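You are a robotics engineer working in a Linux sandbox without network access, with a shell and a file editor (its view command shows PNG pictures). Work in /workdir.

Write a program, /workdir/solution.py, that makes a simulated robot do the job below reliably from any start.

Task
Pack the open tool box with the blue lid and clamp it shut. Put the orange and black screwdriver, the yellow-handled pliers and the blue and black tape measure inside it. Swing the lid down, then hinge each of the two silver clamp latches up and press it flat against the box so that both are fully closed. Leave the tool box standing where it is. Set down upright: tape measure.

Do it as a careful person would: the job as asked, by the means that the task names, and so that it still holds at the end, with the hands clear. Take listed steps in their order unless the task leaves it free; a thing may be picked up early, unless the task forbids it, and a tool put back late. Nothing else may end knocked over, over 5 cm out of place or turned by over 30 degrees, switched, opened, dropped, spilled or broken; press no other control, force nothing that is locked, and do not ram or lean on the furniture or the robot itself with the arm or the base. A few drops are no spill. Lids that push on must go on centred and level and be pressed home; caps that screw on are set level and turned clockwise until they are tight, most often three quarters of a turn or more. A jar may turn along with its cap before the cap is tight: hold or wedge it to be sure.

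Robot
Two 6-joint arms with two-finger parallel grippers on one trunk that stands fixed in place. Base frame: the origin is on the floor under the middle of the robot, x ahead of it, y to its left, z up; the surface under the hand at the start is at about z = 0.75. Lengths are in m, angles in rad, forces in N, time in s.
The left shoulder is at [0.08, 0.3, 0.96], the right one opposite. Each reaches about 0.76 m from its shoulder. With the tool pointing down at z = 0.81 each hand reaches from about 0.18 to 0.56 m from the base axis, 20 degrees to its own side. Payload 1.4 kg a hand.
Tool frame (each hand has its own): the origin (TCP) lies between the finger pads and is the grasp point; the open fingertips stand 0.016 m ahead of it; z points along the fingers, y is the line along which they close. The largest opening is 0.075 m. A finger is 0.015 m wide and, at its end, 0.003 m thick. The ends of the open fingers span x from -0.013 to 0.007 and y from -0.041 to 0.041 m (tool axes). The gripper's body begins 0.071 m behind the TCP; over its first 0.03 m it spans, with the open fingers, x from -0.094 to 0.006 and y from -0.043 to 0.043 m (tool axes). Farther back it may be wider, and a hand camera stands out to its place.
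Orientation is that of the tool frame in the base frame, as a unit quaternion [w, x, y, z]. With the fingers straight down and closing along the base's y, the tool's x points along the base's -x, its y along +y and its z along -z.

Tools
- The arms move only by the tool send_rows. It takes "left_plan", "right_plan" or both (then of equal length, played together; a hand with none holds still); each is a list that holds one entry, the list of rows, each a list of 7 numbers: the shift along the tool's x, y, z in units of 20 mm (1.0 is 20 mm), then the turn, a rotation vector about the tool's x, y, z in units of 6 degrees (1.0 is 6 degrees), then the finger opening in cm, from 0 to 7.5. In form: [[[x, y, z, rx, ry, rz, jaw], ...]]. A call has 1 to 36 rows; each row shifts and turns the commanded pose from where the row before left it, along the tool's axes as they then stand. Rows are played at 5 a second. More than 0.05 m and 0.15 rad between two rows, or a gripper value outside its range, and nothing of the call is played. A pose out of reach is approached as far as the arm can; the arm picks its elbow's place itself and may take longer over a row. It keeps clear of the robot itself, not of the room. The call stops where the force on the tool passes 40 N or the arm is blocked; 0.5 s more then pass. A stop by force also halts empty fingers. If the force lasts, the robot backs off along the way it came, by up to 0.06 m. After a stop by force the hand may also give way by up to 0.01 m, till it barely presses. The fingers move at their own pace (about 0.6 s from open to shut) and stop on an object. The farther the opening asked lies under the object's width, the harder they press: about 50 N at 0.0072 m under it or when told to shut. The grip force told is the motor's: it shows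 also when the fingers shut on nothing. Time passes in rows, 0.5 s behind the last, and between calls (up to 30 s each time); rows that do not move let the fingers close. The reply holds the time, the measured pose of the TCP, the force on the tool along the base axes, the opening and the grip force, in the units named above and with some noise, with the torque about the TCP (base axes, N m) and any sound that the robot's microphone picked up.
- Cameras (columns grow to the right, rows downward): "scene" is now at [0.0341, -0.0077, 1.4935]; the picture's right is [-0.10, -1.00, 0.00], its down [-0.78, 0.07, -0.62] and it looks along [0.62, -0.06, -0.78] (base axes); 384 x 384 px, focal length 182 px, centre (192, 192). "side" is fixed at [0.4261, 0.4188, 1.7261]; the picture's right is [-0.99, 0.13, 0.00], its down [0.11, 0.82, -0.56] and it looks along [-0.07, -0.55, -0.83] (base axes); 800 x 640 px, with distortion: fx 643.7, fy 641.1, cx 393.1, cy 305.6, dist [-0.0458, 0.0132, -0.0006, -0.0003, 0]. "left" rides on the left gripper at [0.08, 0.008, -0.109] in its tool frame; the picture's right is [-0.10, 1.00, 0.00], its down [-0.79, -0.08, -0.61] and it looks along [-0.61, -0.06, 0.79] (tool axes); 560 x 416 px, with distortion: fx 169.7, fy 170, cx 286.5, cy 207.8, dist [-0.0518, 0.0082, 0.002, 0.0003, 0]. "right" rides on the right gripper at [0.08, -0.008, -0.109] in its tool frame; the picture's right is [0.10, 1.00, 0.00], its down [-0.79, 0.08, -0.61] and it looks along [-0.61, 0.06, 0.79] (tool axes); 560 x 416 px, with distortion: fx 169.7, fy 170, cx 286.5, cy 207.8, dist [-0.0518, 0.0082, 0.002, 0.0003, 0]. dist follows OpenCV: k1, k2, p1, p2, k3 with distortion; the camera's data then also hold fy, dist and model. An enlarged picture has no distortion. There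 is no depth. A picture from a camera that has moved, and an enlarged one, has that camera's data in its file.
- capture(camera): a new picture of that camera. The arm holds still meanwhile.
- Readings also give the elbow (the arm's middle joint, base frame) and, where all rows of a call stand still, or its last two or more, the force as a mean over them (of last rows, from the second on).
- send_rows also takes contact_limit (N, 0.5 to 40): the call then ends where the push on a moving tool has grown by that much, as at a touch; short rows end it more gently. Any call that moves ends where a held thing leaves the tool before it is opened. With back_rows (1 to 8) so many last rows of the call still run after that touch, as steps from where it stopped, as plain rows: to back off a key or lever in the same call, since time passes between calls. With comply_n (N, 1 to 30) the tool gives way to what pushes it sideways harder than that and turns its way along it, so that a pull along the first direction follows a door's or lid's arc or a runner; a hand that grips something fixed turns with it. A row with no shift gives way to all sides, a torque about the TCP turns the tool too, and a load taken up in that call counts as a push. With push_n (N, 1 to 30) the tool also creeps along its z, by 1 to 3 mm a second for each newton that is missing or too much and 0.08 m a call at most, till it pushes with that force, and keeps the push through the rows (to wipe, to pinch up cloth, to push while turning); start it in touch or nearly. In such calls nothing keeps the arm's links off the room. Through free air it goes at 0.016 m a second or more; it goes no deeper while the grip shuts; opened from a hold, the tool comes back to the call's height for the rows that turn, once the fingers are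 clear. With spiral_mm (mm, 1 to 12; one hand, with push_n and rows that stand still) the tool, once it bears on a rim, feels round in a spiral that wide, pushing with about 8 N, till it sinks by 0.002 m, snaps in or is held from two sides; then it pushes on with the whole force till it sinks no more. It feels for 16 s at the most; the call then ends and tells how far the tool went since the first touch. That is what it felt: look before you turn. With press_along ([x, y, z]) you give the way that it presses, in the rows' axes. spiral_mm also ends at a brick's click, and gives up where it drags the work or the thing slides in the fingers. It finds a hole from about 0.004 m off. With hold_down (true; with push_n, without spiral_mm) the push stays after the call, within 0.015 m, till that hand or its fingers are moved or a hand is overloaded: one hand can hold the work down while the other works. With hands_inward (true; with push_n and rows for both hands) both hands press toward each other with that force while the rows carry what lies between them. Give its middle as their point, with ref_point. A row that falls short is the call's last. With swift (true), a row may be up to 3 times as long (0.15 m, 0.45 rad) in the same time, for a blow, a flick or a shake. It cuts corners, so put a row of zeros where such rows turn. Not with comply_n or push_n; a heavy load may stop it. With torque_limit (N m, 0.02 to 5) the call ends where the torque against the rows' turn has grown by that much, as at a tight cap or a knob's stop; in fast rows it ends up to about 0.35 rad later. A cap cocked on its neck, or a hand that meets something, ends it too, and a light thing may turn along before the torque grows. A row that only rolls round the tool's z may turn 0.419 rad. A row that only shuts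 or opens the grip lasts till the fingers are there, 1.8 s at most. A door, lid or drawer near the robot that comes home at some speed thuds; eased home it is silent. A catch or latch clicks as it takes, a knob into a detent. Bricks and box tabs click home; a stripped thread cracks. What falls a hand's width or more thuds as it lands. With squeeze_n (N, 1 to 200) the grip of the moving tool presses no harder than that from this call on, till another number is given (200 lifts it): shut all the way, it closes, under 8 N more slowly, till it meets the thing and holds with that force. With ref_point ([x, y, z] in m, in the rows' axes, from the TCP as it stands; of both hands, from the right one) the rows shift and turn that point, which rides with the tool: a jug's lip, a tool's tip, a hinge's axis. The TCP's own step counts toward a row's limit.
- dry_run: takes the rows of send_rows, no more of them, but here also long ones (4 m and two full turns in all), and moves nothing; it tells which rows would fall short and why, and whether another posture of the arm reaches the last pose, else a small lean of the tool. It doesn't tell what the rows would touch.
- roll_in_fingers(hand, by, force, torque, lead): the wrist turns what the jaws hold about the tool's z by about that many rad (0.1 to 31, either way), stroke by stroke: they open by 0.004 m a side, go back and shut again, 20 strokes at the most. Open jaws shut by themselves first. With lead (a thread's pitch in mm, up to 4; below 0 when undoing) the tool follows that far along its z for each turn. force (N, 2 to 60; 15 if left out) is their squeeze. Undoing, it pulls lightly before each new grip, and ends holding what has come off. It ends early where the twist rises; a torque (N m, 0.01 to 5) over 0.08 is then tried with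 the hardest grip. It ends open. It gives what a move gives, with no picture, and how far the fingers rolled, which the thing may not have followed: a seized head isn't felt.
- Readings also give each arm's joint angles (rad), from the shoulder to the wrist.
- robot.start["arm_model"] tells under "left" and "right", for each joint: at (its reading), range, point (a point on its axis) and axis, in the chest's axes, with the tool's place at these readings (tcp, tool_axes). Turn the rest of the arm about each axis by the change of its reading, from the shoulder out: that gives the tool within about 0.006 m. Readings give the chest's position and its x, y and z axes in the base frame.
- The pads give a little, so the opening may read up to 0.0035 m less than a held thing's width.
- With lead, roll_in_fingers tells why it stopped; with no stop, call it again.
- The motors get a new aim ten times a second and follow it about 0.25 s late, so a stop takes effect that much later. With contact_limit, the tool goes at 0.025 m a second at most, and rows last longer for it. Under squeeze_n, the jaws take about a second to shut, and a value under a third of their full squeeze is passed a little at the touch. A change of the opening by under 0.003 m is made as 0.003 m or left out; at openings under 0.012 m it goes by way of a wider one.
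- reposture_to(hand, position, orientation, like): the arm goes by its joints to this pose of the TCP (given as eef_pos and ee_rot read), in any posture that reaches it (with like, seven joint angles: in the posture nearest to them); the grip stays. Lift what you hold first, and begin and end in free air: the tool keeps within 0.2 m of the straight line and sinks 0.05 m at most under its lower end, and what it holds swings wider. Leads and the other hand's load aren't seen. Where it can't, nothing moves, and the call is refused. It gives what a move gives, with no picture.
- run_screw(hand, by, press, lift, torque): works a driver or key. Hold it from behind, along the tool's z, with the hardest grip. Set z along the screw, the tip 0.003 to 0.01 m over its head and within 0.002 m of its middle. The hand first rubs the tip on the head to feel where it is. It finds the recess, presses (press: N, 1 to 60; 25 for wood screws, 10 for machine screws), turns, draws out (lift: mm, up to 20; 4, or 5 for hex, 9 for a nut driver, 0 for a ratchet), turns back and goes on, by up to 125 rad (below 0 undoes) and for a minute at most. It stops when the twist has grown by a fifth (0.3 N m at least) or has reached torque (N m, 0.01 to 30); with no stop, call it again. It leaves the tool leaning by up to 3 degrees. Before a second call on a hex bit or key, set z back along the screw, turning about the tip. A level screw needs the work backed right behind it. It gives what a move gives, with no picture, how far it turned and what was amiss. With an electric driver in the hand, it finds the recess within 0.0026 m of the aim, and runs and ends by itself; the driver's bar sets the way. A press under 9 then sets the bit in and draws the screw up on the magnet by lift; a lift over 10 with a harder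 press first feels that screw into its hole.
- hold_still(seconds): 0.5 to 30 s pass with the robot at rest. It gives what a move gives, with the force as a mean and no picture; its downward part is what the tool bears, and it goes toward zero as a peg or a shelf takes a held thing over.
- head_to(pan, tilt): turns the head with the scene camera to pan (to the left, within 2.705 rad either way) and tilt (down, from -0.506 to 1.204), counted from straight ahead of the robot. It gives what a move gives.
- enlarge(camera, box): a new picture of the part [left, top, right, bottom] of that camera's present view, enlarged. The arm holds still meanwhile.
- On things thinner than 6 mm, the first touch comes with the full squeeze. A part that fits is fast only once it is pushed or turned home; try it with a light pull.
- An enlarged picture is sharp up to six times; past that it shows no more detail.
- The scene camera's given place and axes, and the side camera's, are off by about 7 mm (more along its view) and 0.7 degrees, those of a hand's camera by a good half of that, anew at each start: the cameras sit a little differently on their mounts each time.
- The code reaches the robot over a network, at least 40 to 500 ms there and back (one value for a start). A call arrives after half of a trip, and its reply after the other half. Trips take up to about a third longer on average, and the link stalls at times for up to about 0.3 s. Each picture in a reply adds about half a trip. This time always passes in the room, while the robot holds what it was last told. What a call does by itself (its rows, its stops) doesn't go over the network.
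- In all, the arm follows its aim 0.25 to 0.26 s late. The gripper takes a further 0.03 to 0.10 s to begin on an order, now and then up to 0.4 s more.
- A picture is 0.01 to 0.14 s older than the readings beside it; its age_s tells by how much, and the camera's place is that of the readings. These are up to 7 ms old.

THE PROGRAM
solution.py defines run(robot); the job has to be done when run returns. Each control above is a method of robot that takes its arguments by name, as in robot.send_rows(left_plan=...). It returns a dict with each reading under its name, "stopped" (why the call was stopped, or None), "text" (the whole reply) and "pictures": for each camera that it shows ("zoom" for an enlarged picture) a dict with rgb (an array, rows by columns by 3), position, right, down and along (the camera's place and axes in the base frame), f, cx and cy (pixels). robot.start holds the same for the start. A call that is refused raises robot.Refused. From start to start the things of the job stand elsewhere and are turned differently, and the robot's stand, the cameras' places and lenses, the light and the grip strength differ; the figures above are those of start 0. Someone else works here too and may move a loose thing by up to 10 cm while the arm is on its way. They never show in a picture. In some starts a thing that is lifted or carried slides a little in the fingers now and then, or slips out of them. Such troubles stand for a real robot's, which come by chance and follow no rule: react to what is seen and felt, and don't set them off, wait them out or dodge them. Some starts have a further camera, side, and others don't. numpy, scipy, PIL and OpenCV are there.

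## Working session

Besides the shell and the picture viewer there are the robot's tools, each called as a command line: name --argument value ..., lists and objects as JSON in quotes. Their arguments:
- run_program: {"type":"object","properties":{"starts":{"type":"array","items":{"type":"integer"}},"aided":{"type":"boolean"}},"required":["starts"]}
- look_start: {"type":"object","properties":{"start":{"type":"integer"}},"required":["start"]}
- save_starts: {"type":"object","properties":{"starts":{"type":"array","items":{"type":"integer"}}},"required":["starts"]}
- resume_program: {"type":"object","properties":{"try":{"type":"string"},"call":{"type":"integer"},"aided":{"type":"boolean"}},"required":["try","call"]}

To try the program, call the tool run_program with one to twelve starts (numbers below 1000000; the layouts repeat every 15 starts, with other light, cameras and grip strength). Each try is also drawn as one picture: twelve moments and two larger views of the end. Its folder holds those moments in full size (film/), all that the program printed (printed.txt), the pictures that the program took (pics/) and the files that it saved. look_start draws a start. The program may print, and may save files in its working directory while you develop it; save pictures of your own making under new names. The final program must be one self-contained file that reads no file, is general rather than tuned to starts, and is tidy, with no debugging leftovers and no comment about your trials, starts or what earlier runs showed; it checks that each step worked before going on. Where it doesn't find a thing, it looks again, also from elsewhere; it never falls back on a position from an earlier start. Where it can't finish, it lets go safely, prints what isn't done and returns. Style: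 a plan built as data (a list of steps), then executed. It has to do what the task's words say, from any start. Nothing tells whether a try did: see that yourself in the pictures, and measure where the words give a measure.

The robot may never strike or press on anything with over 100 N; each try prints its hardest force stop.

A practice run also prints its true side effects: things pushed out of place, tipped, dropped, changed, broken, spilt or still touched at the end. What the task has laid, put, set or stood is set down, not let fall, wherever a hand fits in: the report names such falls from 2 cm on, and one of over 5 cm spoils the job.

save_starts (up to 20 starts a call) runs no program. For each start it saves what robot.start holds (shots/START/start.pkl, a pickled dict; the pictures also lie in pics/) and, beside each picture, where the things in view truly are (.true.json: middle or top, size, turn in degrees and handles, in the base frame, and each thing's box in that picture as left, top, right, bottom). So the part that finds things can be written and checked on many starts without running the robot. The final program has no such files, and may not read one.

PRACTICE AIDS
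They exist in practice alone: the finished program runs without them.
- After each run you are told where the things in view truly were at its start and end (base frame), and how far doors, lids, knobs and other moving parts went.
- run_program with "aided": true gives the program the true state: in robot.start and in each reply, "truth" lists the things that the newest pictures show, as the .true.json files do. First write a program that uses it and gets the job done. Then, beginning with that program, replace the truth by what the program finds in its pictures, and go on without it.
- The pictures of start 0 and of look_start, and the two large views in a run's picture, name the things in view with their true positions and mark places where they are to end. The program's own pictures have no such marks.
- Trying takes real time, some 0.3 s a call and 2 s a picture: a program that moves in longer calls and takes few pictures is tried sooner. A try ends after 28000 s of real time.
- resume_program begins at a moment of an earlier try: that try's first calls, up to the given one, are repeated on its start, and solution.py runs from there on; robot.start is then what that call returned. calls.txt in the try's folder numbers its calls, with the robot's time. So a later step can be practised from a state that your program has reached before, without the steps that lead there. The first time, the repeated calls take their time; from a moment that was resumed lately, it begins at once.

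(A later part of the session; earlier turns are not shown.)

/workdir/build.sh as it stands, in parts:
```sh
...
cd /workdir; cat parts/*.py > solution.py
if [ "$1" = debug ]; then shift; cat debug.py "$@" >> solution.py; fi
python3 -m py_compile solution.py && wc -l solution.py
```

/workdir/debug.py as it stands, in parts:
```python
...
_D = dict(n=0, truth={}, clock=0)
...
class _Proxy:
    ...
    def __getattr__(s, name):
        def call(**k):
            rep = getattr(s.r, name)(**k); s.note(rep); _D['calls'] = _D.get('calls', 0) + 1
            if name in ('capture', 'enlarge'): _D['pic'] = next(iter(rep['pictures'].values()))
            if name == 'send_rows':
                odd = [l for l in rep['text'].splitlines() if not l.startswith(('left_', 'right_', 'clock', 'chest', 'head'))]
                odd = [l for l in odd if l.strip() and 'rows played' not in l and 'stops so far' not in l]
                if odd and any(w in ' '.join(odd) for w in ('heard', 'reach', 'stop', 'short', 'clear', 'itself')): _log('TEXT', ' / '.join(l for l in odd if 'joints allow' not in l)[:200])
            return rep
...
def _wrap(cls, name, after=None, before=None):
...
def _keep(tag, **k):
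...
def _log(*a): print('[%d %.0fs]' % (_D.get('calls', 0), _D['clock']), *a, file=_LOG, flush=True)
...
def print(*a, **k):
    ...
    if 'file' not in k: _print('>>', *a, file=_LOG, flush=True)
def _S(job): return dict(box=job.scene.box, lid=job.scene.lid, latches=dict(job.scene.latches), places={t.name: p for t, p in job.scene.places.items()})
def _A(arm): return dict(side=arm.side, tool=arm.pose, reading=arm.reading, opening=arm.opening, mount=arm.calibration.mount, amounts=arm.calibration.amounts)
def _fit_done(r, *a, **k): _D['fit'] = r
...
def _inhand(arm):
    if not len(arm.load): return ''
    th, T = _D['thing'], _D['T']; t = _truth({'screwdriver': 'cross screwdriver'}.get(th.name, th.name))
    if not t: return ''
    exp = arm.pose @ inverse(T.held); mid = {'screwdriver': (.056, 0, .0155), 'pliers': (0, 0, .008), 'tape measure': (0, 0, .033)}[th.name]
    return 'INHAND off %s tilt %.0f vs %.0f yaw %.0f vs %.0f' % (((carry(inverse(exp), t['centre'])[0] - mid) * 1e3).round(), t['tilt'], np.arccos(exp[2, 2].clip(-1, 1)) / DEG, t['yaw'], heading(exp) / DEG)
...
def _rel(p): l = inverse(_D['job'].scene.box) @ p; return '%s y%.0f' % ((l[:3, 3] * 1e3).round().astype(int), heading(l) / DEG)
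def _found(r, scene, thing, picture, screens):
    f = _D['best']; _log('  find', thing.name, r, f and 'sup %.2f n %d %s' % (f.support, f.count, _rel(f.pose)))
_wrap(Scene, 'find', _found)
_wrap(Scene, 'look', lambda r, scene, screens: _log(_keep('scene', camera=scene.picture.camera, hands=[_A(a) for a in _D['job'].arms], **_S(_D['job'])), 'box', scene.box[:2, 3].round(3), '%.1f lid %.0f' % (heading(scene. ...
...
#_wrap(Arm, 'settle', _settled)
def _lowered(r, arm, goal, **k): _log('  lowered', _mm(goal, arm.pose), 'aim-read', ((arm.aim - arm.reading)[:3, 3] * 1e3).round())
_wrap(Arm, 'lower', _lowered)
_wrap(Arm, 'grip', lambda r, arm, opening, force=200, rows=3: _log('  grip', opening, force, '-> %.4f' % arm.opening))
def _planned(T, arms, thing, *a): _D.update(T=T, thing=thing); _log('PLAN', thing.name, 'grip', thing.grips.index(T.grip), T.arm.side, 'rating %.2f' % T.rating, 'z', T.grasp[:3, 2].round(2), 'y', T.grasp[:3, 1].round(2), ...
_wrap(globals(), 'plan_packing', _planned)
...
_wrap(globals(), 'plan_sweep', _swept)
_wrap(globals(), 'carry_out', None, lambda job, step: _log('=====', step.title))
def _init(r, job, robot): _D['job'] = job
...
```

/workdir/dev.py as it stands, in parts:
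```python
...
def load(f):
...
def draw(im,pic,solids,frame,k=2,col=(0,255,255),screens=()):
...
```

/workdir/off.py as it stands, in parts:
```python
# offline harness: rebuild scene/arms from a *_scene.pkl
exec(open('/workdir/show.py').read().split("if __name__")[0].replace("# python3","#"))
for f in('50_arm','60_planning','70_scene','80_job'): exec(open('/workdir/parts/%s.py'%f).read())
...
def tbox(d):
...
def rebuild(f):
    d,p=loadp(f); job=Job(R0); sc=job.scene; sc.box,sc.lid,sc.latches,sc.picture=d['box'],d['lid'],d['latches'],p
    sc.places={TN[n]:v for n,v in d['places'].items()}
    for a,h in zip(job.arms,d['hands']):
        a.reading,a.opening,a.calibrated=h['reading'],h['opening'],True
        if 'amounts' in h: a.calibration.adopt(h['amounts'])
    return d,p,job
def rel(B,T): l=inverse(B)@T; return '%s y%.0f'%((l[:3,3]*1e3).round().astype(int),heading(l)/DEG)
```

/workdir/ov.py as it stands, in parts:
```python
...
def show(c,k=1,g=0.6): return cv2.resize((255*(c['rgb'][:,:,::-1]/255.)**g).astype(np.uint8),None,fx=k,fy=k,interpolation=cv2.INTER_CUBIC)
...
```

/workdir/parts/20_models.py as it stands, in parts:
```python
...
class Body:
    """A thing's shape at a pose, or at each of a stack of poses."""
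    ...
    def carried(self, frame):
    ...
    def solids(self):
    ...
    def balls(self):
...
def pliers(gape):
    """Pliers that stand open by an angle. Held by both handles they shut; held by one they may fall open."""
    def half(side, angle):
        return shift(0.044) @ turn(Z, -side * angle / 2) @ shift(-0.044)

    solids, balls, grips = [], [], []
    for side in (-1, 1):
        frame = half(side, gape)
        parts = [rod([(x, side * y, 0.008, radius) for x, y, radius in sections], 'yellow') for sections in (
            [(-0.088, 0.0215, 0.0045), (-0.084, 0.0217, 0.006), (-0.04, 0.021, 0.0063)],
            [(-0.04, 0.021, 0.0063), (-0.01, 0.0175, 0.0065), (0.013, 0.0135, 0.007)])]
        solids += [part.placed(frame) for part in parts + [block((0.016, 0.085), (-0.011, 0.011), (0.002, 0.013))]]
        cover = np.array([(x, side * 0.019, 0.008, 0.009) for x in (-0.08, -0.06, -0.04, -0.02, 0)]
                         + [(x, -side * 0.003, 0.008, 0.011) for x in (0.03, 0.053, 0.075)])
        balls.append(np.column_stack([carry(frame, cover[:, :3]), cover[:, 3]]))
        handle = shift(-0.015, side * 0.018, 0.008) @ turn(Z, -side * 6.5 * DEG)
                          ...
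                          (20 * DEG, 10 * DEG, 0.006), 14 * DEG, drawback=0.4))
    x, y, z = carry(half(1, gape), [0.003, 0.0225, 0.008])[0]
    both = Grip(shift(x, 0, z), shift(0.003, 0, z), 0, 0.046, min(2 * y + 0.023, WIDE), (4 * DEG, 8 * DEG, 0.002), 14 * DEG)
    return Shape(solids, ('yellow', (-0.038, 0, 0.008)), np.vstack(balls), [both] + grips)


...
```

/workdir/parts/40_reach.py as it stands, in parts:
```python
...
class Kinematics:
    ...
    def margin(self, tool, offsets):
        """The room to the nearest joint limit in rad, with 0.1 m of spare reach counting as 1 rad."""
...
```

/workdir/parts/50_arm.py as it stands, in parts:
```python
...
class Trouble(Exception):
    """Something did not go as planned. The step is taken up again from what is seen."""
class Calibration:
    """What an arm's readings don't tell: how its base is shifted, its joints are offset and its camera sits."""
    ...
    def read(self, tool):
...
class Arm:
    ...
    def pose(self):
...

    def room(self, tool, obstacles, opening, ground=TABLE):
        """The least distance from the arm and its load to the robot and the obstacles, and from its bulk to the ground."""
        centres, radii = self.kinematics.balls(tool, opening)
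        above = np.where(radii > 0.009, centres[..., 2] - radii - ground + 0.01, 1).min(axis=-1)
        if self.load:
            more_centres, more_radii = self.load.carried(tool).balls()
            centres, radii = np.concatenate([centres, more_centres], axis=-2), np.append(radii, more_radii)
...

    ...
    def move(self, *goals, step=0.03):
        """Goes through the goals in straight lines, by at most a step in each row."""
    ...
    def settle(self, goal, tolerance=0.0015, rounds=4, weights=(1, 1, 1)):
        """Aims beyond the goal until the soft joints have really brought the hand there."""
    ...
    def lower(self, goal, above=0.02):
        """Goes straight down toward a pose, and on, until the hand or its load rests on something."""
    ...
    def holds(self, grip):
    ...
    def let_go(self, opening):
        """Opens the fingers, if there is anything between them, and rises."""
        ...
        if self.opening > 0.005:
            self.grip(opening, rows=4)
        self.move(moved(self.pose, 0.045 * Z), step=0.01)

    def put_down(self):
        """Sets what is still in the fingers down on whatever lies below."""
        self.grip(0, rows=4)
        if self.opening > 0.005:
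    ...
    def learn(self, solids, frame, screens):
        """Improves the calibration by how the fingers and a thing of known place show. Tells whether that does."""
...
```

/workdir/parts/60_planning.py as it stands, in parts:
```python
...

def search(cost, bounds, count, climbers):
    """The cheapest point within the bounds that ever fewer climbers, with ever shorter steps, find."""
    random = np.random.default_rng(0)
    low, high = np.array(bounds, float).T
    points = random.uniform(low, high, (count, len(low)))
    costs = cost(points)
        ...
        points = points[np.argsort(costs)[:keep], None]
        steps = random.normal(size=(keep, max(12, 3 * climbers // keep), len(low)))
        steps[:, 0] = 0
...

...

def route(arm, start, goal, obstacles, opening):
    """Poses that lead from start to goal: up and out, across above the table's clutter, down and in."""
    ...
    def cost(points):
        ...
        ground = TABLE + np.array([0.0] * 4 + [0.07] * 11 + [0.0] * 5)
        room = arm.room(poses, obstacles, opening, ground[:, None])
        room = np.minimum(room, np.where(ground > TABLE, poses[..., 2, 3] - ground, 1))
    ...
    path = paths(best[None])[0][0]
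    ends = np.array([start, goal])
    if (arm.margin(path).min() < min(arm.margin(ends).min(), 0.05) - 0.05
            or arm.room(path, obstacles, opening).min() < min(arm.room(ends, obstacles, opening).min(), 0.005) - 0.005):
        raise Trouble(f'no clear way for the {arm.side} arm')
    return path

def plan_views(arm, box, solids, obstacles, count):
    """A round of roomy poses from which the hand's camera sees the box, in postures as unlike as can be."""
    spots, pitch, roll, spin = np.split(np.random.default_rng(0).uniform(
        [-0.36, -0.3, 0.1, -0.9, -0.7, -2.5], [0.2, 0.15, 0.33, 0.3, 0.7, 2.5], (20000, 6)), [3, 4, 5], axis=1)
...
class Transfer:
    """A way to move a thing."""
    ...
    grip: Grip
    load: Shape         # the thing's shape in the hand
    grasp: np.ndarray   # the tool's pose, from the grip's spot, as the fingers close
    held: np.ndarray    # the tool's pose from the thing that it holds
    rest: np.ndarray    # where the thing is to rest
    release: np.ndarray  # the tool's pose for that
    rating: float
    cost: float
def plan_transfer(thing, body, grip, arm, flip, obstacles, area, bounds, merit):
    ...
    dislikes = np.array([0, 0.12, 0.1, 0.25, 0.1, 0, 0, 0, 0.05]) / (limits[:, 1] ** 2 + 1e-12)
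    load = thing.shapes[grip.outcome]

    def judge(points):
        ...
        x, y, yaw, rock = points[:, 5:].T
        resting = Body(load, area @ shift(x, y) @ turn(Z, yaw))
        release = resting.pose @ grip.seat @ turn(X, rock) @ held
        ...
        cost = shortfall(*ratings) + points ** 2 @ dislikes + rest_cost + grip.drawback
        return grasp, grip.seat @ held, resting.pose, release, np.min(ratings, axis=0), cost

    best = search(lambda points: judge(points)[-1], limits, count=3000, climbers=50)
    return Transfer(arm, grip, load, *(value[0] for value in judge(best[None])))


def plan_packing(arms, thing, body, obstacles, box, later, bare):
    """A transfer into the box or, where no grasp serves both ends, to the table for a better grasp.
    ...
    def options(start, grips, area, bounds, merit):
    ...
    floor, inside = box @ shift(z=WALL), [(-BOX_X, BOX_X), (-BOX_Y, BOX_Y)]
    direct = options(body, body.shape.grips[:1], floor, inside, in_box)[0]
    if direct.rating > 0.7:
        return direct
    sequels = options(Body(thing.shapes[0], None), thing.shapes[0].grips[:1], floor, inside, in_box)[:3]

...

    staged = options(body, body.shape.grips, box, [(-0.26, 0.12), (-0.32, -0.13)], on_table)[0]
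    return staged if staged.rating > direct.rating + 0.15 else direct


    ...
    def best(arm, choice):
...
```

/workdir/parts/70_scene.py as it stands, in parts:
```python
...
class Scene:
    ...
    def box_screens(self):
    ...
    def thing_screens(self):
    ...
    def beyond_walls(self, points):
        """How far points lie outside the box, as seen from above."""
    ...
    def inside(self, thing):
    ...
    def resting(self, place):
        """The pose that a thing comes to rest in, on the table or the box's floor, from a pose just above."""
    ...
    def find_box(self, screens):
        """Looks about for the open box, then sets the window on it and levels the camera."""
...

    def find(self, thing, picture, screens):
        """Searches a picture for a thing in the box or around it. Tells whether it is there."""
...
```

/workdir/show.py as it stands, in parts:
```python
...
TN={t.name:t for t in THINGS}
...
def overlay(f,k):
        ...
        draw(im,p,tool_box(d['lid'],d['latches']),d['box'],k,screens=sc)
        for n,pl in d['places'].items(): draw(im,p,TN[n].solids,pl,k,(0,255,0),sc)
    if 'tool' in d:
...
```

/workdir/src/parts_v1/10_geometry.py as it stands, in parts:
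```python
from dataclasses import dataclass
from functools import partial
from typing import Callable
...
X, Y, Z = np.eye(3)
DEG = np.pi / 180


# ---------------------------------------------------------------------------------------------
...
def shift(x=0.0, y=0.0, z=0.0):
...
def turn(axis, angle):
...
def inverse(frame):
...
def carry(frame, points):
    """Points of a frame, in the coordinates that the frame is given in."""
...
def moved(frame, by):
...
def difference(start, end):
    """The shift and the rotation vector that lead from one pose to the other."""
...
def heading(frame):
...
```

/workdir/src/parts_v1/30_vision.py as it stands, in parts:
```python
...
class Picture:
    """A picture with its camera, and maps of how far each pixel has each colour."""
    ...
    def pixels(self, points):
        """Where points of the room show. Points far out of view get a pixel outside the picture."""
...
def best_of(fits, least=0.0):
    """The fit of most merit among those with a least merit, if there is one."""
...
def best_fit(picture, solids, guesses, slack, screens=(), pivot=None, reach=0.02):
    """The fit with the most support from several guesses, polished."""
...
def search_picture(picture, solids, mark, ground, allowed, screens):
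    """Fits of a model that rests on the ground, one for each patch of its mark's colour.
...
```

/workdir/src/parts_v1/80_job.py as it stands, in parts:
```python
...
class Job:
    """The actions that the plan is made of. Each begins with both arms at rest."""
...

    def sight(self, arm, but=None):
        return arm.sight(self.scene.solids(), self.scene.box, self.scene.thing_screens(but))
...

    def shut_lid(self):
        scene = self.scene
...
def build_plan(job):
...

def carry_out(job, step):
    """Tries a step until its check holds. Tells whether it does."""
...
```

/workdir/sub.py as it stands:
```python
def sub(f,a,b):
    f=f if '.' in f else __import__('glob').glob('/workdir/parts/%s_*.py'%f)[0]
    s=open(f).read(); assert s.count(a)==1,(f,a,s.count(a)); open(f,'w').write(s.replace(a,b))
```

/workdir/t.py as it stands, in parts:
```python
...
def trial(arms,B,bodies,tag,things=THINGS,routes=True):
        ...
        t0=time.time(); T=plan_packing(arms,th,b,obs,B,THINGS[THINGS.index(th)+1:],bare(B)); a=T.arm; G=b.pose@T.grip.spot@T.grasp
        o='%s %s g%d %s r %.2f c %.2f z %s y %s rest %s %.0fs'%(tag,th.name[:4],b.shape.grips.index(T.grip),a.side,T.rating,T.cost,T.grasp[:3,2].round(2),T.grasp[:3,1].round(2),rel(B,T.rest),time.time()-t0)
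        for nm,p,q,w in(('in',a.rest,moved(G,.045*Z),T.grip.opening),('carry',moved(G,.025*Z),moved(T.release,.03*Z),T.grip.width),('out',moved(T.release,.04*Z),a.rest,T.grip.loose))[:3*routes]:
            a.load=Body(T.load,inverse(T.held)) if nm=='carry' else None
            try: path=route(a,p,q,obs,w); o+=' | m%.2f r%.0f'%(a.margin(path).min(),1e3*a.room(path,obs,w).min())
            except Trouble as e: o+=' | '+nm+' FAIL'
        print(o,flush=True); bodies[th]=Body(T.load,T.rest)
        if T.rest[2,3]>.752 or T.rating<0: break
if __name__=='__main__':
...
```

```bash
cd /workdir && export OMP_NUM_THREADS=1 OPENBLAS_NUM_THREADS=1; python3 - <<'E'
import sys; sys.path.insert(0,'/workdir')
from sub import sub
sub('show.py',"draw(im,p,TN[n].solids,pl,k,(0,255,0),sc)","draw(im,p,TN[n].shapes[d.get('shapes',{}).get(n,0)].solids,pl,k,(0,255,0),sc)")
sub('off.py',"sc.places={TN[n]:v for n,v in d['places'].items()}","sc.bodies={TN[n]:Body(TN[n].shapes[d.get('shapes',{}).get(n,0)],v) for n,v in d['places'].items()}")
E
cat > t8.py <<'E'
from off import *
SCREWDRIVER,PLIERS,TAPE=THINGS
for f in ['020_start7/026','020_start7/031','020_start12/034','020_start12/037','020_start0/040','020_start0/045','020_start7/034','020_start7/039','020_start7/041']:
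    d,p,job=rebuild('runs/%s_scene.pkl'%f); sc=job.scene; t0=time.time(); sc.bodies.pop(PLIERS,None)
    screens=sc.box_screens()+job.screens()
    grounds = ((TABLE + WALL, lambda points: sc.beyond_walls(points) < 0),(TABLE, lambda points: np.abs(sc.beyond_walls(points) - 0.16) < 0.17))
    fits={fit:k for k,shape in enumerate(PLIERS.shapes) for g,al in grounds for fit in search_picture(p,shape.solids,shape.mark,g,al,screens)}
    t=d['truth'][('pliers','centre')]
    print(f,'%.1fs'%(time.time()-t0),'true',(carry(inverse(tbox(d)),t['centre'])[0]*1e3).round(),t['yaw']+45)
    for fit in sorted(fits,key=lambda f:-f.merit)[:4]: print('    gape',fits[fit],'sup %.2f n %d merit %.1f'%(fit.support,fit.count,fit.merit),rel(sc.box,fit.pose))
    b=best_of(fits)
    if b:
        sh=PLIERS.shapes[fits[b]]; c=np.array(sh.mark[1]); fl=b.pose@pose(c)@turn(Z,np.pi)@pose(-c)
        g=best_of(Fit(p,s.solids,fl,ON_TABLE,screens) for s in PLIERS.shapes); print('    flipped sup %.2f merit %.1f'%(g.support,g.merit))
E
python3 t8.py
```

```text
020_start7/026 2.5s true [-238.  200.    8.] -90.0
    gape 0 sup 0.95 n 76 merit 8.3 [-229  195    0] y-89
    gape 1 sup 0.76 n 76 merit 6.7 [-231  205    0] y-93
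    gape 2 sup 0.62 n 80 merit 5.6 [-232  272    0] y100
    gape 3 sup 0.53 n 75 merit 4.6 [-230  268    0] y77
    flipped sup 0.68 merit 5.9
020_start7/031 2.6s true [-251. -184.    8.] 125.0
    gape 5 sup 0.93 n 98 merit 9.2 [-266 -187    0] y112
    gape 6 sup 0.92 n 99 merit 9.1 [-264 -193    0] y113
    gape 4 sup 0.76 n 97 merit 7.5 [-273 -174    0] y113
    gape 2 sup 0.55 n 108 merit 5.7 [-261 -272    0] y-92
    flipped sup 0.55 merit 5.5
020_start12/034 2.6s true [-236. -237.    8.] 163.0
    gape 6 sup 0.97 n 101 merit 9.8 [-243 -252    0] y150
    gape 5 sup 0.90 n 101 merit 9.1 [-248 -249    0] y150
    gape 4 sup 0.69 n 101 merit 7.0 [-256 -243    0] y147
    gape 2 sup 0.57 n 102 merit 5.7 [-193 -312    0] y-54
    flipped sup 0.57 merit 5.7
020_start12/037 2.5s true [-236. -237.    8.] 162.0
    gape 6 sup 0.96 n 101 merit 9.7 [-243 -252    0] y150
    gape 5 sup 0.86 n 100 merit 8.6 [-250 -248    0] y150
    gape 4 sup 0.66 n 99 merit 6.5 [-257 -241    0] y146
    gape 2 sup 0.57 n 102 merit 5.7 [-193 -313    0] y-55
    flipped sup 0.57 merit 5.6
020_start0/040 2.5s true [-250. -155.    8.] 141.0
    gape 0 sup 0.96 n 103 merit 9.8 [-257 -160    0] y141
    gape 1 sup 0.67 n 101 merit 6.8 [-253 -163    0] y137
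    gape 2 sup 0.62 n 102 merit 6.2 [-198 -212    0] y-52
    gape 3 sup 0.58 n 100 merit 5.8 [-198 -209    0] y-26
    flipped sup 0.62 merit 6.2
020_start0/045 2.4s true [ 23. -18.  12.] 4.0
    gape 0 sup 1.00 n 84 merit 9.2 [ 28 -10   4] y5
    gape 1 sup 0.67 n 85 merit 6.2 [ 18 -12   4] y0
    gape 2 sup 0.62 n 82 merit 5.6 [-48 -19   4] y-163
    gape 3 sup 0.61 n 82 merit 5.5 [-48 -17   4] y-161
    flipped sup 0.66 merit 6.1
020_start7/034 2.3s true [  60. -388.  232.] 55.0
    gape 0 sup 0.50 n 34 merit 2.9 [ 223 -381    0] y19
    gape 2 sup 0.42 n 38 merit 2.6 [ 150 -404    0] y-173
    gape 1 sup 0.41 n 39 merit 2.6 [ 143 -404    0] y-171
    gape 5 sup 0.27 n 75 merit 2.3 [ 189 -355    0] y-2
    flipped sup 0.62 merit 3.6
020_start7/039 2.2s true [  61. -390.  236.] 55.0
    gape 1 sup 0.66 n 32 merit 3.7 [ 191 -405    0] y-163
    gape 2 sup 0.63 n 30 merit 3.5 [ 196 -404    0] y-167
    gape 0 sup 0.58 n 33 merit 3.3 [ 187 -405    0] y-162
    gape 5 sup 0.16 n 32 merit 0.9 [ 218 -402    0] y-20
    flipped sup 0.64 merit 3.4
020_start7/041 2.2s true [  60. -389.  237.] 54.0
    gape 1 sup 0.56 n 34 merit 3.3 [ 186 -404    0] y-164
    gape 0 sup 0.54 n 35 merit 3.2 [ 185 -403    0] y-162
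    gape 2 sup 0.52 n 33 merit 3.0 [ 185 -406    0] y-166
    gape 3 sup 0.15 n 33 merit 0.9 [ 219 -403    0] y-18
    flipped sup 0.61 merit 3.2
```

```bash
cd /workdir && export OMP_NUM_THREADS=1 OPENBLAS_NUM_THREADS=1; python3 - <<'E'
import sys; sys.path.insert(0,'/workdir')
from sub import sub
sub('10',"DEG = np.pi / 180\n","DEG = np.pi / 180\nRANDOM = np.random.default_rng(0)\n")
sub('20',"(4 * DEG, 8 * DEG, 0.002), 14 * DEG)","(4 * DEG, 8 * DEG, 0.002), 20 * DEG)")
sub('60',"    random = np.random.default_rng(0)\n","")
sub('60',"points = random.uniform","points = RANDOM.uniform")
sub('60',"steps = random.normal","steps = RANDOM.normal")
sub('60',"np.split(np.random.default_rng(0).uniform(","np.split(RANDOM.uniform(")
sub('60',"limits, count=3000, climbers=50)","limits, count=6000, climbers=120)")
sub('50','''    def room(self, tool, obstacles, opening, ground=TABLE):
        """The least distance from the arm and its load to the robot and the obstacles, and from its bulk to the ground."""''',
'''    def room(self, tool, obstacles, opening, load=None, ground=TABLE):
        """The least distance from the arm and a load to the robot and the obstacles, and from its bulk to the ground."""''')
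sub('50','''        if self.load:
            more_centres, more_radii = self.load.carried(tool).balls()''','''        if load:
            more_centres, more_radii = load.carried(tool).balls()''')
sub('60',"def route(arm, start, goal, obstacles, opening):","def route(arm, start, goal, obstacles, opening, load=None):")
sub('60',"room = arm.room(poses, obstacles, opening, ground[:, None])","room = arm.room(poses, obstacles, opening, load, ground[:, None])")
sub('60','''    ends = np.array([start, goal])
    if (arm.margin(path).min() < min(arm.margin(ends).min(), 0.05) - 0.05
            or arm.room(path, obstacles, opening).min() < min(arm.room(ends, obstacles, opening).min(), 0.005) - 0.005):
        raise Trouble(f'no clear way for the {arm.side} arm')
''','''    poses = np.array([start, goal, *path])
    for spare, wanted in ((arm.margin(poses), 0.05), (arm.room(poses, obstacles, opening, load), 0.005)):
        if spare.min() < min(*spare[:2], wanted) - wanted:
            raise Trouble(f'there is no clear way for the {arm.side} arm')
''')
sub('60','''    direct = options(body, body.shape.grips[:1], floor, inside, in_box)[0]
    if direct.rating > 0.7:
        return direct
''','''    direct = first_workable(options(body, body.shape.grips[:1], floor, inside, in_box), body, obstacles)
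    if direct and direct.rating > 0.5:
        return direct
''')
sub('60','''    staged = options(body, body.shape.grips, box, [(-0.26, 0.12), (-0.32, -0.13)], on_table)[0]
    return staged if staged.rating > direct.rating + 0.15 else direct
''','''    staged = first_workable(options(body, body.shape.grips, box, [(-0.26, 0.12), (-0.32, -0.13)], on_table), body, obstacles)
    if not (direct or staged):
        raise Trouble(f'there is no way to move the {thing.name}')
    return staged if staged and (not direct or staged.rating > direct.rating + 0.25) else direct
''')
sub('60','''def plan_packing(''','''def first_workable(transfers, body, obstacles):
    """The first of the transfers that is within reach and has clear ways to the thing and on with it."""
    for transfer in transfers:
        arm, grip = transfer.arm, transfer.grip
        above = moved(body.pose @ grip.spot @ transfer.grasp, HOVER * Z)
        if transfer.rating > 0:
            with suppress(Trouble):
                route(arm, arm.rest, above, obstacles, grip.opening)
                route(arm, above, moved(transfer.release, HOVER * Z), obstacles, grip.width, transfer.load)
                return transfer
    return None


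def plan_packing(''')
sub('10',"from dataclasses import dataclass\n","from contextlib import suppress\nfrom dataclasses import dataclass\n")
sub('60','''def search(cost''','''HOVER = 0.04


def search(cost''')
sub('60','''    load: Shape         # the thing's shape in the hand
    grasp: np.ndarray   # the tool's pose, from the grip's spot, as the fingers close
    held: np.ndarray    # the tool's pose from the thing that it holds
    rest: np.ndarray    # where the thing is to rest
    release: np.ndarray  # the tool's pose for that
''','''    load: Body           # the thing in the tool's frame, once it is held
    grasp: np.ndarray    # the tool's pose, from the grip's spot, as the fingers close
    release: np.ndarray  # the tool's pose as they open
''')
sub('60',"    load = thing.shapes[grip.outcome]\n","    outcome = thing.shapes[grip.outcome]\n")
sub('60',"resting = Body(load, area","resting = Body(outcome, area")
sub('60',"return grasp, grip.seat @ held, resting.pose, release, np.min(ratings, axis=0), cost","return inverse(grip.seat @ held), grasp, release, np.min(ratings, axis=0), cost")
sub('60',"    return Transfer(arm, grip, load, *(value[0] for value in judge(best[None])))","    in_hand, *others = (value[0] for value in judge(best[None]))\n    return Transfer(arm, grip, Body(outcome, in_hand), *others)")

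sub('70','''    def find(self, thing, picture, screens):''','''    def follow(self, thing, picture, screens):
        """Finds a thing anew, close to where it is believed to be. Tells whether it is there."""
        guesses = moved(self.bodies[thing].pose, 0.012 * np.array([0 * X, X, -X, Y, -Y]))
        fits = {best_fit(picture, shape.solids, guesses, ON_TABLE, self.box_screens() + screens, reach=0.012): shape
                for shape in thing.shapes}
        fit = best_of(fits)
        if fit.support > 0.5:
            self.bodies[thing] = Body(fits[fit], fit.pose)
        return fit.support > 0.5

    def find(self, thing, picture, screens):''')

s=open('parts/80_job.py').read()
a=s.index("    def sight(self"); b=s.index("    def shut_lid(")
s=s[:a]+'''    def sight(self, arm):
        held = arm.load.carried(arm.pose).solids() if arm.load else []
        return arm.sight(self.scene.solids(), self.scene.box, self.scene.thing_screens() + held)

    def travel(self, arm, goal, opening, look):
        """Takes a hand to a goal. It looks before the way gets tight, and again at the goal."""
        obstacles = self.scene.obstacles()
        path = route(arm, arm.pose, goal, obstacles, opening, arm.load)
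        roomy = arm.room(path, obstacles, opening, arm.load) > 0.03
        split = max(np.nonzero(roomy)[0], default=0) + 1
        arm.move(*path[:split])
        look()
        arm.settle(path[split - 1], tolerance=0.004, rounds=2)
        if split < len(path):
            arm.move(*path[split:], step=0.015)
        arm.settle(goal, tolerance=0.003, rounds=2)
        look()

    def retire(self, arm):
        """Brings a hand, open and empty, to rest."""
        if arm.load:
            arm.put_down()
        if np.linalg.norm(difference(arm.pose, arm.rest)[0]) > 0.05:
            arm.lag[:] = arm.error[:] = 0
            if self.scene.box is None:
                arm.move(moved(arm.pose, 0.1 * Z), arm.rest)
            else:
                arm.move(*route(arm, arm.pose, arm.rest, self.scene.obstacles(), arm.opening))
            arm.grip(WIDE)

    def stand_back(self):
        """Takes the hands out of the way, and a look at the scene."""
        for arm in self.arms:
            self.retire(arm)
        if self.scene.box is None:
            self.scene.find_box(self.screens())
        self.scene.look(self.screens())
        for thing in THINGS:
            if thing not in self.packed:
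                self.find(thing, self.scene.picture)

    def find(self, thing, picture):
        if self.scene.find(thing, picture, self.screens()) and self.scene.inside(thing):
            self.packed.add(thing)

    def tour(self, arm, count):
        """Takes a hand to places from which its camera sees the box, and stops at each."""
        scene = self.scene
        for view in plan_views(arm, scene.box, scene.solids(), scene.obstacles(), count):
            arm.move(*route(arm, arm.pose, view, scene.obstacles(), WIDE), step=0.04)
            yield

    def calibrate(self, arm):
        """Shows the box to a hand's camera from several sides. That counts only if the box stays put."""
        scene, box = self.scene, self.scene.box
        arm.calibration = Calibration(arm.kinematics, arm.mount)
        sightings = sum(arm.learn(scene.solids(), box, scene.thing_screens()) for _ in self.tour(arm, 7))
        self.stand_back()
        arm.calibrated = sightings >= 4 and np.linalg.norm(difference(box, scene.box)[0]) < 0.004

    def seek(self, thing):
        """Looks with the hands' cameras for a thing that the head's does not show."""
        for arm in self.arms:
            for _ in self.tour(arm, 5):
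                self.find(thing, self.sight(arm))
                if thing in self.scene.bodies:
                    return self.retire(arm)
            self.retire(arm)
        raise Trouble(f'no camera shows the {thing.name}')

    def pack(self, thing):
        """Takes a thing into the box, or to a place on the table from where it can be taken there."""
        scene = self.scene
        if thing not in scene.bodies:
            self.seek(thing)
        if thing in self.packed:
            return
        later = [other for other in THINGS if other is not thing and other not in self.packed]
        transfer = plan_packing(self.arms, thing, scene.bodies[thing], scene.obstacles(thing), scene.box, later, scene.bare)
        origin = self.pick(thing, transfer)
        try:
            self.put(thing, transfer, transfer.release)
        except Trouble:
            if transfer.arm.holds(transfer.grip):
                self.put(thing, transfer, origin)
            raise

    def pick(self, thing, transfer):
        """Grips a thing and lifts it a little. Gives the pose at which the hand could set it down again."""
        grip, arm, bodies = transfer.grip, transfer.arm, self.scene.bodies
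        index, planned = bodies[thing].shape.grips.index(grip), bodies[thing].pose @ grip.spot

        def spot():
            return bodies[thing].pose @ bodies[thing].shape.grips[index].spot

        def look():
            there = self.scene.follow(thing, self.sight(arm), arm.screens())
            by, spin = np.linalg.norm(difference(planned, spot()), axis=1)
            if not there or by > 0.03 or spin > 15 * DEG:
                raise Trouble(f'the hand does not find the {thing.name} in the place expected')

        arm.jaw = grip.opening
        self.travel(arm, moved(planned @ transfer.grasp, HOVER * Z), grip.opening, look)
        grasp, upright = spot() @ transfer.grasp, bodies[thing].shape.upright
        origin = spot() @ inverse(transfer.load.pose @ grip.seat) if upright else grasp
        if upright:
            arm.settle(moved(grasp, HOVER * Z))
            arm.move(grasp, step=0.008)
            arm.settle(grasp)
        else:
            arm.lower(grasp)
        if arm.pose[2, 3] > grasp[2, 3] + 0.008:
            arm.rise()
            raise Trouble(f'the fingers do not get down beside the {thing.name}')
        del bodies[thing]
        arm.load = transfer.load
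        arm.grip(0, force=12, rows=6)
        arm.grip(0)
        if not arm.holds(grip):
            arm.let_go(grip.opening)
            raise Trouble(f'the fingers missed the {thing.name}')
        arm.move(moved(grasp, HOVER * Z), step=0.008)
        return origin

    def put(self, thing, transfer, release):
        grip, arm = transfer.grip, transfer.arm

        def look():
            self.sight(arm)
            if not arm.holds(grip):
                raise Trouble(f'the fingers have lost the {thing.name}')

        look()
        self.travel(arm, moved(release, HOVER * Z), grip.width, look)
        arm.lower(release)
        if arm.pose[2, 3] > release[2, 3] + 0.015:
            raise Trouble(f'something is in the way of the {thing.name}')
        self.scene.bodies[thing] = Body(arm.load.shape, self.scene.resting(arm.pose @ arm.load.pose))
        arm.let_go(grip.loose)

'''+s[b:]
a=s.index("def carry_out(")
s=s[:a]+'''def carry_out(plan, job):
    """Works at the first step whose check fails, until there is none or it has had its attempts. Gives what is left."""
    while (left := [step for step in plan if not step.done()]) and left[0].attempts:
        step = left[0]
        step.attempts -= 1
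        attempt(step.action, step.title)
        attempt(job.stand_back, 'stand back')
    return left


def attempt(action, title):
    try:
        action()
    except Trouble as trouble:
        print(f'While trying to {title}: {trouble}.')


def run(robot):
    job = Job(robot)
    left = carry_out(build_plan(job), job)
    print('Not done: ' + '; '.join(step.title for step in left) + '.' if left else 'The tool box is packed and clamped shut.')
'''
open('parts/80_job.py','w').write(s)
sub('50','''            self.grip(opening, rows=4)
        self.move(moved(self.pose, 0.045 * Z), step=0.01)
''','''            self.grip(opening, rows=4)
        self.rise()

    def rise(self):
        self.move(moved(self.pose, 0.045 * Z), step=0.01)
''')
# ---- offline + debug
sub('t.py',"rel(B,T.rest),time","rel(B,T.release@T.load.pose),time")
sub('t.py',"a.load=Body(T.load,inverse(T.held)) if nm=='carry' else None","L=T.load if nm=='carry' else None")
sub('t.py',"path=route(a,p,q,obs,w); o+=' | m%.2f r%.0f'%(a.margin(path).min(),1e3*a.room(path,obs,w).min())","path=route(a,p,q,obs,w,L); o+=' | m%.2f r%.0f'%(a.margin(path).min(),1e3*a.room(path,obs,w,L).min())")
sub('t.py',"bodies[th]=Body(T.load,T.rest)\n        if T.rest[2,3]>.752 or T.rating<0: break","P=T.release@T.load.pose; S=P@T.grip.seat; inb=np.all(np.abs(carry(inverse(B),P[:3,3])[0,:2])<[.2,.1]); bodies[th]=Body(T.load.shape,shift(*S[:2,3],TABLE+WALL*inb)@turn(Z,heading(P))@shift(*-T.grip.seat[:2,3]))\n        if inb: break")
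sub('t.py',"moved(G,.045*Z),T.grip.opening),('carry',moved(G,.025*Z),moved(T.release,.03*Z)","moved(G,.04*Z),T.grip.opening),('carry',moved(G,.04*Z),moved(T.release,.04*Z)")
sub('debug.py',"places={t.name: p for t, p in job.scene.places.items()})","places={t.name: b.pose for t, b in job.scene.bodies.items()}, shapes={t.name: t.shapes.index(b.shape) for t, b in job.scene.bodies.items()})")
sub('debug.py',"amounts=arm.calibration.amounts)","amounts=arm.calibration.amounts, load=arm.load and (_D['thing'].name, _D['thing'].shapes.index(arm.load.shape), arm.load.pose))")
sub('debug.py',"if not len(arm.load): return ''","if not arm.load: return ''")
sub('debug.py',"exp = arm.pose @ inverse(T.held);","exp = arm.pose @ arm.load.pose;")
sub('debug.py',"'sup %.2f n %d %s' % (f.support, f.count, _rel(f.pose)))\n_wrap(Scene, 'find', _found)","'sup %.2f n %d' % (f.support, f.count), r and (thing.shapes.index(scene.bodies[thing].shape), _rel(scene.bodies[thing].pose)))\n_wrap(Scene, 'find', _found)\ndef _followed(r, scene, thing, picture, screens):\n    f = _D['best']; _log('  follow', r, 'sup %.2f n %d' % (f.support, f.count), thing.shapes.index(scene.bodies[thing].shape), _rel(f.pose))\n_wrap(Scene, 'follow', _followed)")
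sub('debug.py',"((arm.aim - arm.reading)[:3, 3] * 1e3).round())\n_wrap(Arm, 'lower', _lowered)","((arm.aim - arm.reading)[:3, 3] * 1e3).round(), 'F', arm.force, 'fz', _D['fz'][-11:])\n_wrap(Arm, 'lower', _lowered, lambda *a, **k: _D.update(fz=[]))\n_wrap(Arm, 'take', lambda r, arm, rep: _D.setdefault('fz', []).append(round(arm.force[2])))")
sub('debug.py',"def _planned(T, arms, thing, *a): _D.update(T=T, thing=thing); _log('PLAN', thing.name, 'grip', thing.grips.index(T.grip)","def _planned(T, arms, thing, body, *a): _D.update(T=T, thing=thing); _log('PLAN', thing.name, 'grip', body.shape.grips.index(T.grip)")
sub('debug.py',"_rel(T.rest))","_rel(T.release @ T.load.pose))")
sub('debug.py',"_wrap(globals(), 'carry_out', None, lambda job, step: _log('=====', step.title))","""_wrap(globals(), 'attempt', None, lambda action, title: title != 'stand back' and _log('=====', title))
def _zoom(r, job):
    sc = job.scene
    if sc.lid == 0:
        for side in (-1, 1):
            h = sc.robot.r.start; whole = _D['whole']; c = whole.pixels(carry(sc.box, [side * LATCH_X, -.12, .11]))[0]
            sc.robot.enlarge(camera='scene', box=[int(c[0]) - 32, int(c[1]) - 32, int(c[0]) + 32, int(c[1]) + 32])
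            _keep('latch', camera=sc.camera_error @ Picture(_D['pic']).camera, side=side, **_S(job))
_wrap(Job, 'stand_back', _zoom)""")
sub('debug.py',"            if name in ('capture', 'enlarge'): _D['pic'] = next(iter(rep['pictures'].values()))\n","            if name in ('capture', 'enlarge'): _D['pic'] = next(iter(rep['pictures'].values()))\n            if name == 'capture' and k['camera'] == 'scene': _D['whole'] = Picture(_D['pic'])\n")
E
(python3 t.py 0 1 3 1:5 3:5 > /tmp/a.txt 2>&1 &  python3 t.py 5 6 1:-5 3:-5 5:-5 > /tmp/b.txt 2>&1; wait); cat /tmp/a.txt /tmp/b.txt | cut -c1-170
```

```text
0 scre g0 right r 1.04 c 0.37 z [-0.59 -0.26 -0.76] y [ 0.32 -0.94  0.07] rest [112  34   4] y177 2s | m0.31 r13 | m0.42 r20 | m0.35 r35
0 plie g1 left r 0.93 c 0.73 z [-0.2   0.07 -0.98] y [-0.06 -1.   -0.06] rest [-259 -159   -5] y135 8s | m0.32 r11 | m0.50 r20 | m0.32 r30
0 plie g0 right r 1.02 c 0.38 z [ 0.4  -0.01 -0.92] y [ 0.01  1.   -0.01] rest [ 19 -33   4] y-0 2s | m0.43 r17 | m0.26 r24 | m0.25 r23
0 tape g0 right r 1.07 c 0.21 z [-0.01  0.34 -0.94] y [-0.   -0.94 -0.34] rest [-134   -5    4] y170 2s | m0.28 r6 | m0.22 r22 | m0.23 r31
1 scre g0 right r 1.40 c 0.16 z [-0.64 -0.16 -0.75] y [ 0.07 -0.99  0.16] rest [104  48   5] y180 2s | m0.37 r22 | m0.34 r22 | m0.38 r32
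1 plie g1 left r 0.93 c 0.63 z [-0.06  0.1  -0.99] y [-0.01 -0.99 -0.1 ] rest [-260 -205    0] y117 8s | m0.31 r21 | m0.39 r20 | m0.38 r46
1 plie g0 right r 0.97 c 0.35 z [-0.29 -0.07 -0.96] y [-0.03  1.   -0.06] rest [ 15 -16   4] y161 2s | m0.36 r29 | m0.21 r20 | m0.20 r18
1 tape g0 right r 1.04 c 0.30 z [-0.26  0.33 -0.91] y [-0.   -0.94 -0.34] rest [-121  -31    4] y-93 2s | m0.19 r6 | m0.36 r24 | m0.38 r32
3 scre g0 right r 1.08 c 0.44 z [-0.7  -0.13 -0.7 ] y [ 0.05 -0.99  0.13] rest [66 57  5] y-169 2s | m0.38 r36 | m0.26 r21 | m0.35 r30
3 plie g1 left r 0.67 c 0.96 z [-0.22  0.13 -0.97] y [-0.   -0.99 -0.13] rest [-260 -249    0] y134 8s | m0.28 r23 | m0.39 r29 | m0.36 r69
3 plie g0 left r 0.56 c 1.07 z [-0.69  0.03 -0.72] y [-0.   -1.   -0.04] rest [  1 -42   4] y-169 2s | m0.38 r29 | m0.21 r8 | m0.19 r16
3 tape g0 left r 0.96 c 0.46 z [-0.39  0.31 -0.86] y [-0.   -0.94 -0.34] rest [-128  -11    4] y-180 2s | m0.40 r5 | m0.40 r24 | m0.38 r31
1:5 scre g0 right r 1.37 c 0.15 z [-0.65 -0.05 -0.76] y [ 0.05 -1.    0.03] rest [109  42   5] y-178 2s | m0.47 r18 | m0.35 r21 | m0.39 r34
1:5 plie g0 left r 0.82 c 0.69 z [ 0.04  0.07 -1.  ] y [-0.05 -1.   -0.07] rest [-242 -201    0] y138 8s | m0.18 r7 | m0.28 r22 | m0.46 r35
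1:5 plie g0 left r 0.84 c 0.59 z [-0.68  0.06 -0.73] y [-0.01 -1.   -0.07] rest [  5 -34   4] y176 2s | m0.45 r34 | m0.18 r14 | m0.20 r18
1:5 tape g0 left r 1.01 c 0.31 z [-0.32  0.32 -0.89] y [-0.   -0.94 -0.34] rest [-129   11    4] y-178 2s | m0.47 r6 | m0.30 r24 | m0.46 r32
3:5 scre g0 right r 1.31 c 0.23 z [-0.63 -0.14 -0.76] y [ 0.02 -0.99  0.17] rest [74 42  5] y178 2s | m0.44 r30 | m0.31 r24 | m0.39 r31
3:5 plie g1 left r 0.88 c 0.68 z [-0.13  0.11 -0.98] y [-0.01 -0.99 -0.11] rest [-221 -269    0] y139 8s | m0.29 r21 | m0.53 r32 | m0.45 r57
3:5 plie g0 left r 0.88 c 0.52 z [-0.69  0.04 -0.72] y [-0.02 -1.   -0.04] rest [  6 -39   4] y-173 2s | m0.50 r38 | m0.23 r13 | m0.17 r18
3:5 tape g0 left r 1.00 c 0.32 z [-0.34  0.32 -0.88] y [-0.   -0.94 -0.34] rest [-131   -8    4] y-179 2s | m0.46 r6 | m0.42 r24 | m0.46 r33
5 scre g0 right r 1.39 c 0.20 z [-0.66 -0.13 -0.74] y [ 0.02 -0.99  0.16] rest [92 42  5] y-179 2s | m0.38 r34 | m0.33 r24 | m0.38 r32
5 plie g1 left r 0.63 c 1.02 z [-0.24  0.15 -0.96] y [ 0.   -0.99 -0.16] rest [-260 -243    0] y136 9s | m0.29 r12 | m0.53 r26 | m0.38 r61
5 plie g0 right r 0.60 c 0.87 z [-0.27 -0.03 -0.96] y [ 0.04  1.   -0.04] rest [  2 -19   4] y167 2s | m0.41 r28 | m0.22 r15 | m0.23 r13
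5 tape g0 right r 1.03 c 0.40 z [-0.28  0.33 -0.9 ] y [-0.   -0.94 -0.34] rest [-127  -36    4] y-90 2s | m0.33 r6 | m0.24 r20 | m0.26 r33
6 scre g0 right r 0.67 c 0.95 z [-0.57 -0.44 -0.7 ] y [ 0.46 -0.87  0.17] rest [93 24  4] y175 2s | m0.28 r2 | m0.40 r11 | m0.38 r33
6 plie g1 right r 0.68 c 1.84 z [-0.57  0.37 -0.73] y [-0.16 -0.93 -0.34] rest [ 112 -291    0] y131 10s | m0.14 r17 | m0.21 r10 | m0.38 r39
6 plie g0 right r 0.90 c 0.44 z [-0.31  0.07 -0.95] y [-0.03 -1.   -0.06] rest [  4 -35   4] y177 2s | m0.40 r48 | m0.35 r22 | m0.24 r22
6 tape g0 right r 1.07 c 0.22 z [-0.03  0.34 -0.94] y [-0.   -0.94 -0.34] rest [-138  -15    4] y-158 2s | m0.27 r6 | m0.20 r20 | m0.36 r33
1:-5 scre g0 right r 1.37 c 0.18 z [-0.63 -0.12 -0.77] y [ 0.05 -0.99  0.12] rest [87 44  5] y-176 2s | m0.29 r19 | m0.33 r21 | m0.28 r33
1:-5 plie g1 left r 0.59 c 1.08 z [-0.14  0.12 -0.98] y [-0.01 -0.99 -0.12] rest [-257 -222   -1] y135 8s | m0.29 r23 | m0.37 r29 | m0.24 r49
1:-5 plie g0 right r 0.65 c 1.09 z [ 0.69  0.14 -0.71] y [-0.13  0.99  0.07] rest [ 18 -21   4] y2 2s | m0.29 r19 | m0.21 r15 | m0.21 r18
1:-5 tape g0 right r 1.02 c 0.42 z [-0.3   0.33 -0.9 ] y [-0.   -0.94 -0.34] rest [-123  -35    4] y-90 2s | m0.18 r6 | m0.24 r21 | m0.28 r34
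3:-5 scre g0 right r 1.00 c 0.75 z [-0.7  -0.15 -0.7 ] y [ 0.04 -0.98  0.17] rest [14 59  5] y-177 2s | m0.28 r33 | m0.22 r22 | m0.28 r26
3:-5 plie g1 left r 0.52 c 1.22 z [-0.29  0.16 -0.94] y [-0.   -0.99 -0.17] rest [-245 -274    0] y132 8s | m0.28 r12 | m0.26 r22 | m0.26 r68
3:-5 plie g0 right r 0.43 c 1.44 z [ 0.71 -0.01 -0.71] y [-0.01  1.   -0.01] rest [13 -7  4] y12 10s | m0.30 r16 | m0.20 r7 | m0.17 r15
3:-5 tape g0 left r 0.88 c 0.89 z [-0.41  0.31 -0.86] y [-0.   -0.94 -0.34] rest [-133  -17    4] y-179 2s | m0.29 r5 | m0.36 r23 | m0.28 r32
5:-5 scre g0 right r 1.27 c 0.27 z [-0.68 -0.05 -0.73] y [-0.03 -0.99  0.1 ] rest [73 37  5] y176 2s | m0.31 r35 | m0.30 r22 | m0.28 r29
5:-5 plie g1 left r 0.69 c 0.96 z [-0.26  0.21 -0.94] y [-0.   -0.98 -0.22] rest [-260 -253    0] y135 8s | m0.28 r13 | m0.40 r29 | m0.28 r60
5:-5 plie g0 right r 0.67 c 0.81 z [-0.44 -0.02 -0.9 ] y [-0.03  1.   -0.  ] rest [  0 -19   4] y163 2s | m0.25 r20 | m0.26 r15 | m0.20 r16
5:-5 tape g0 right r 0.92 c 0.68 z [-0.31  0.32 -0.89] y [-0.   -0.94 -0.34] rest [-122  -36    4] y-90 2s | m0.29 r6 | m0.37 r20 | m0.20 r32
```

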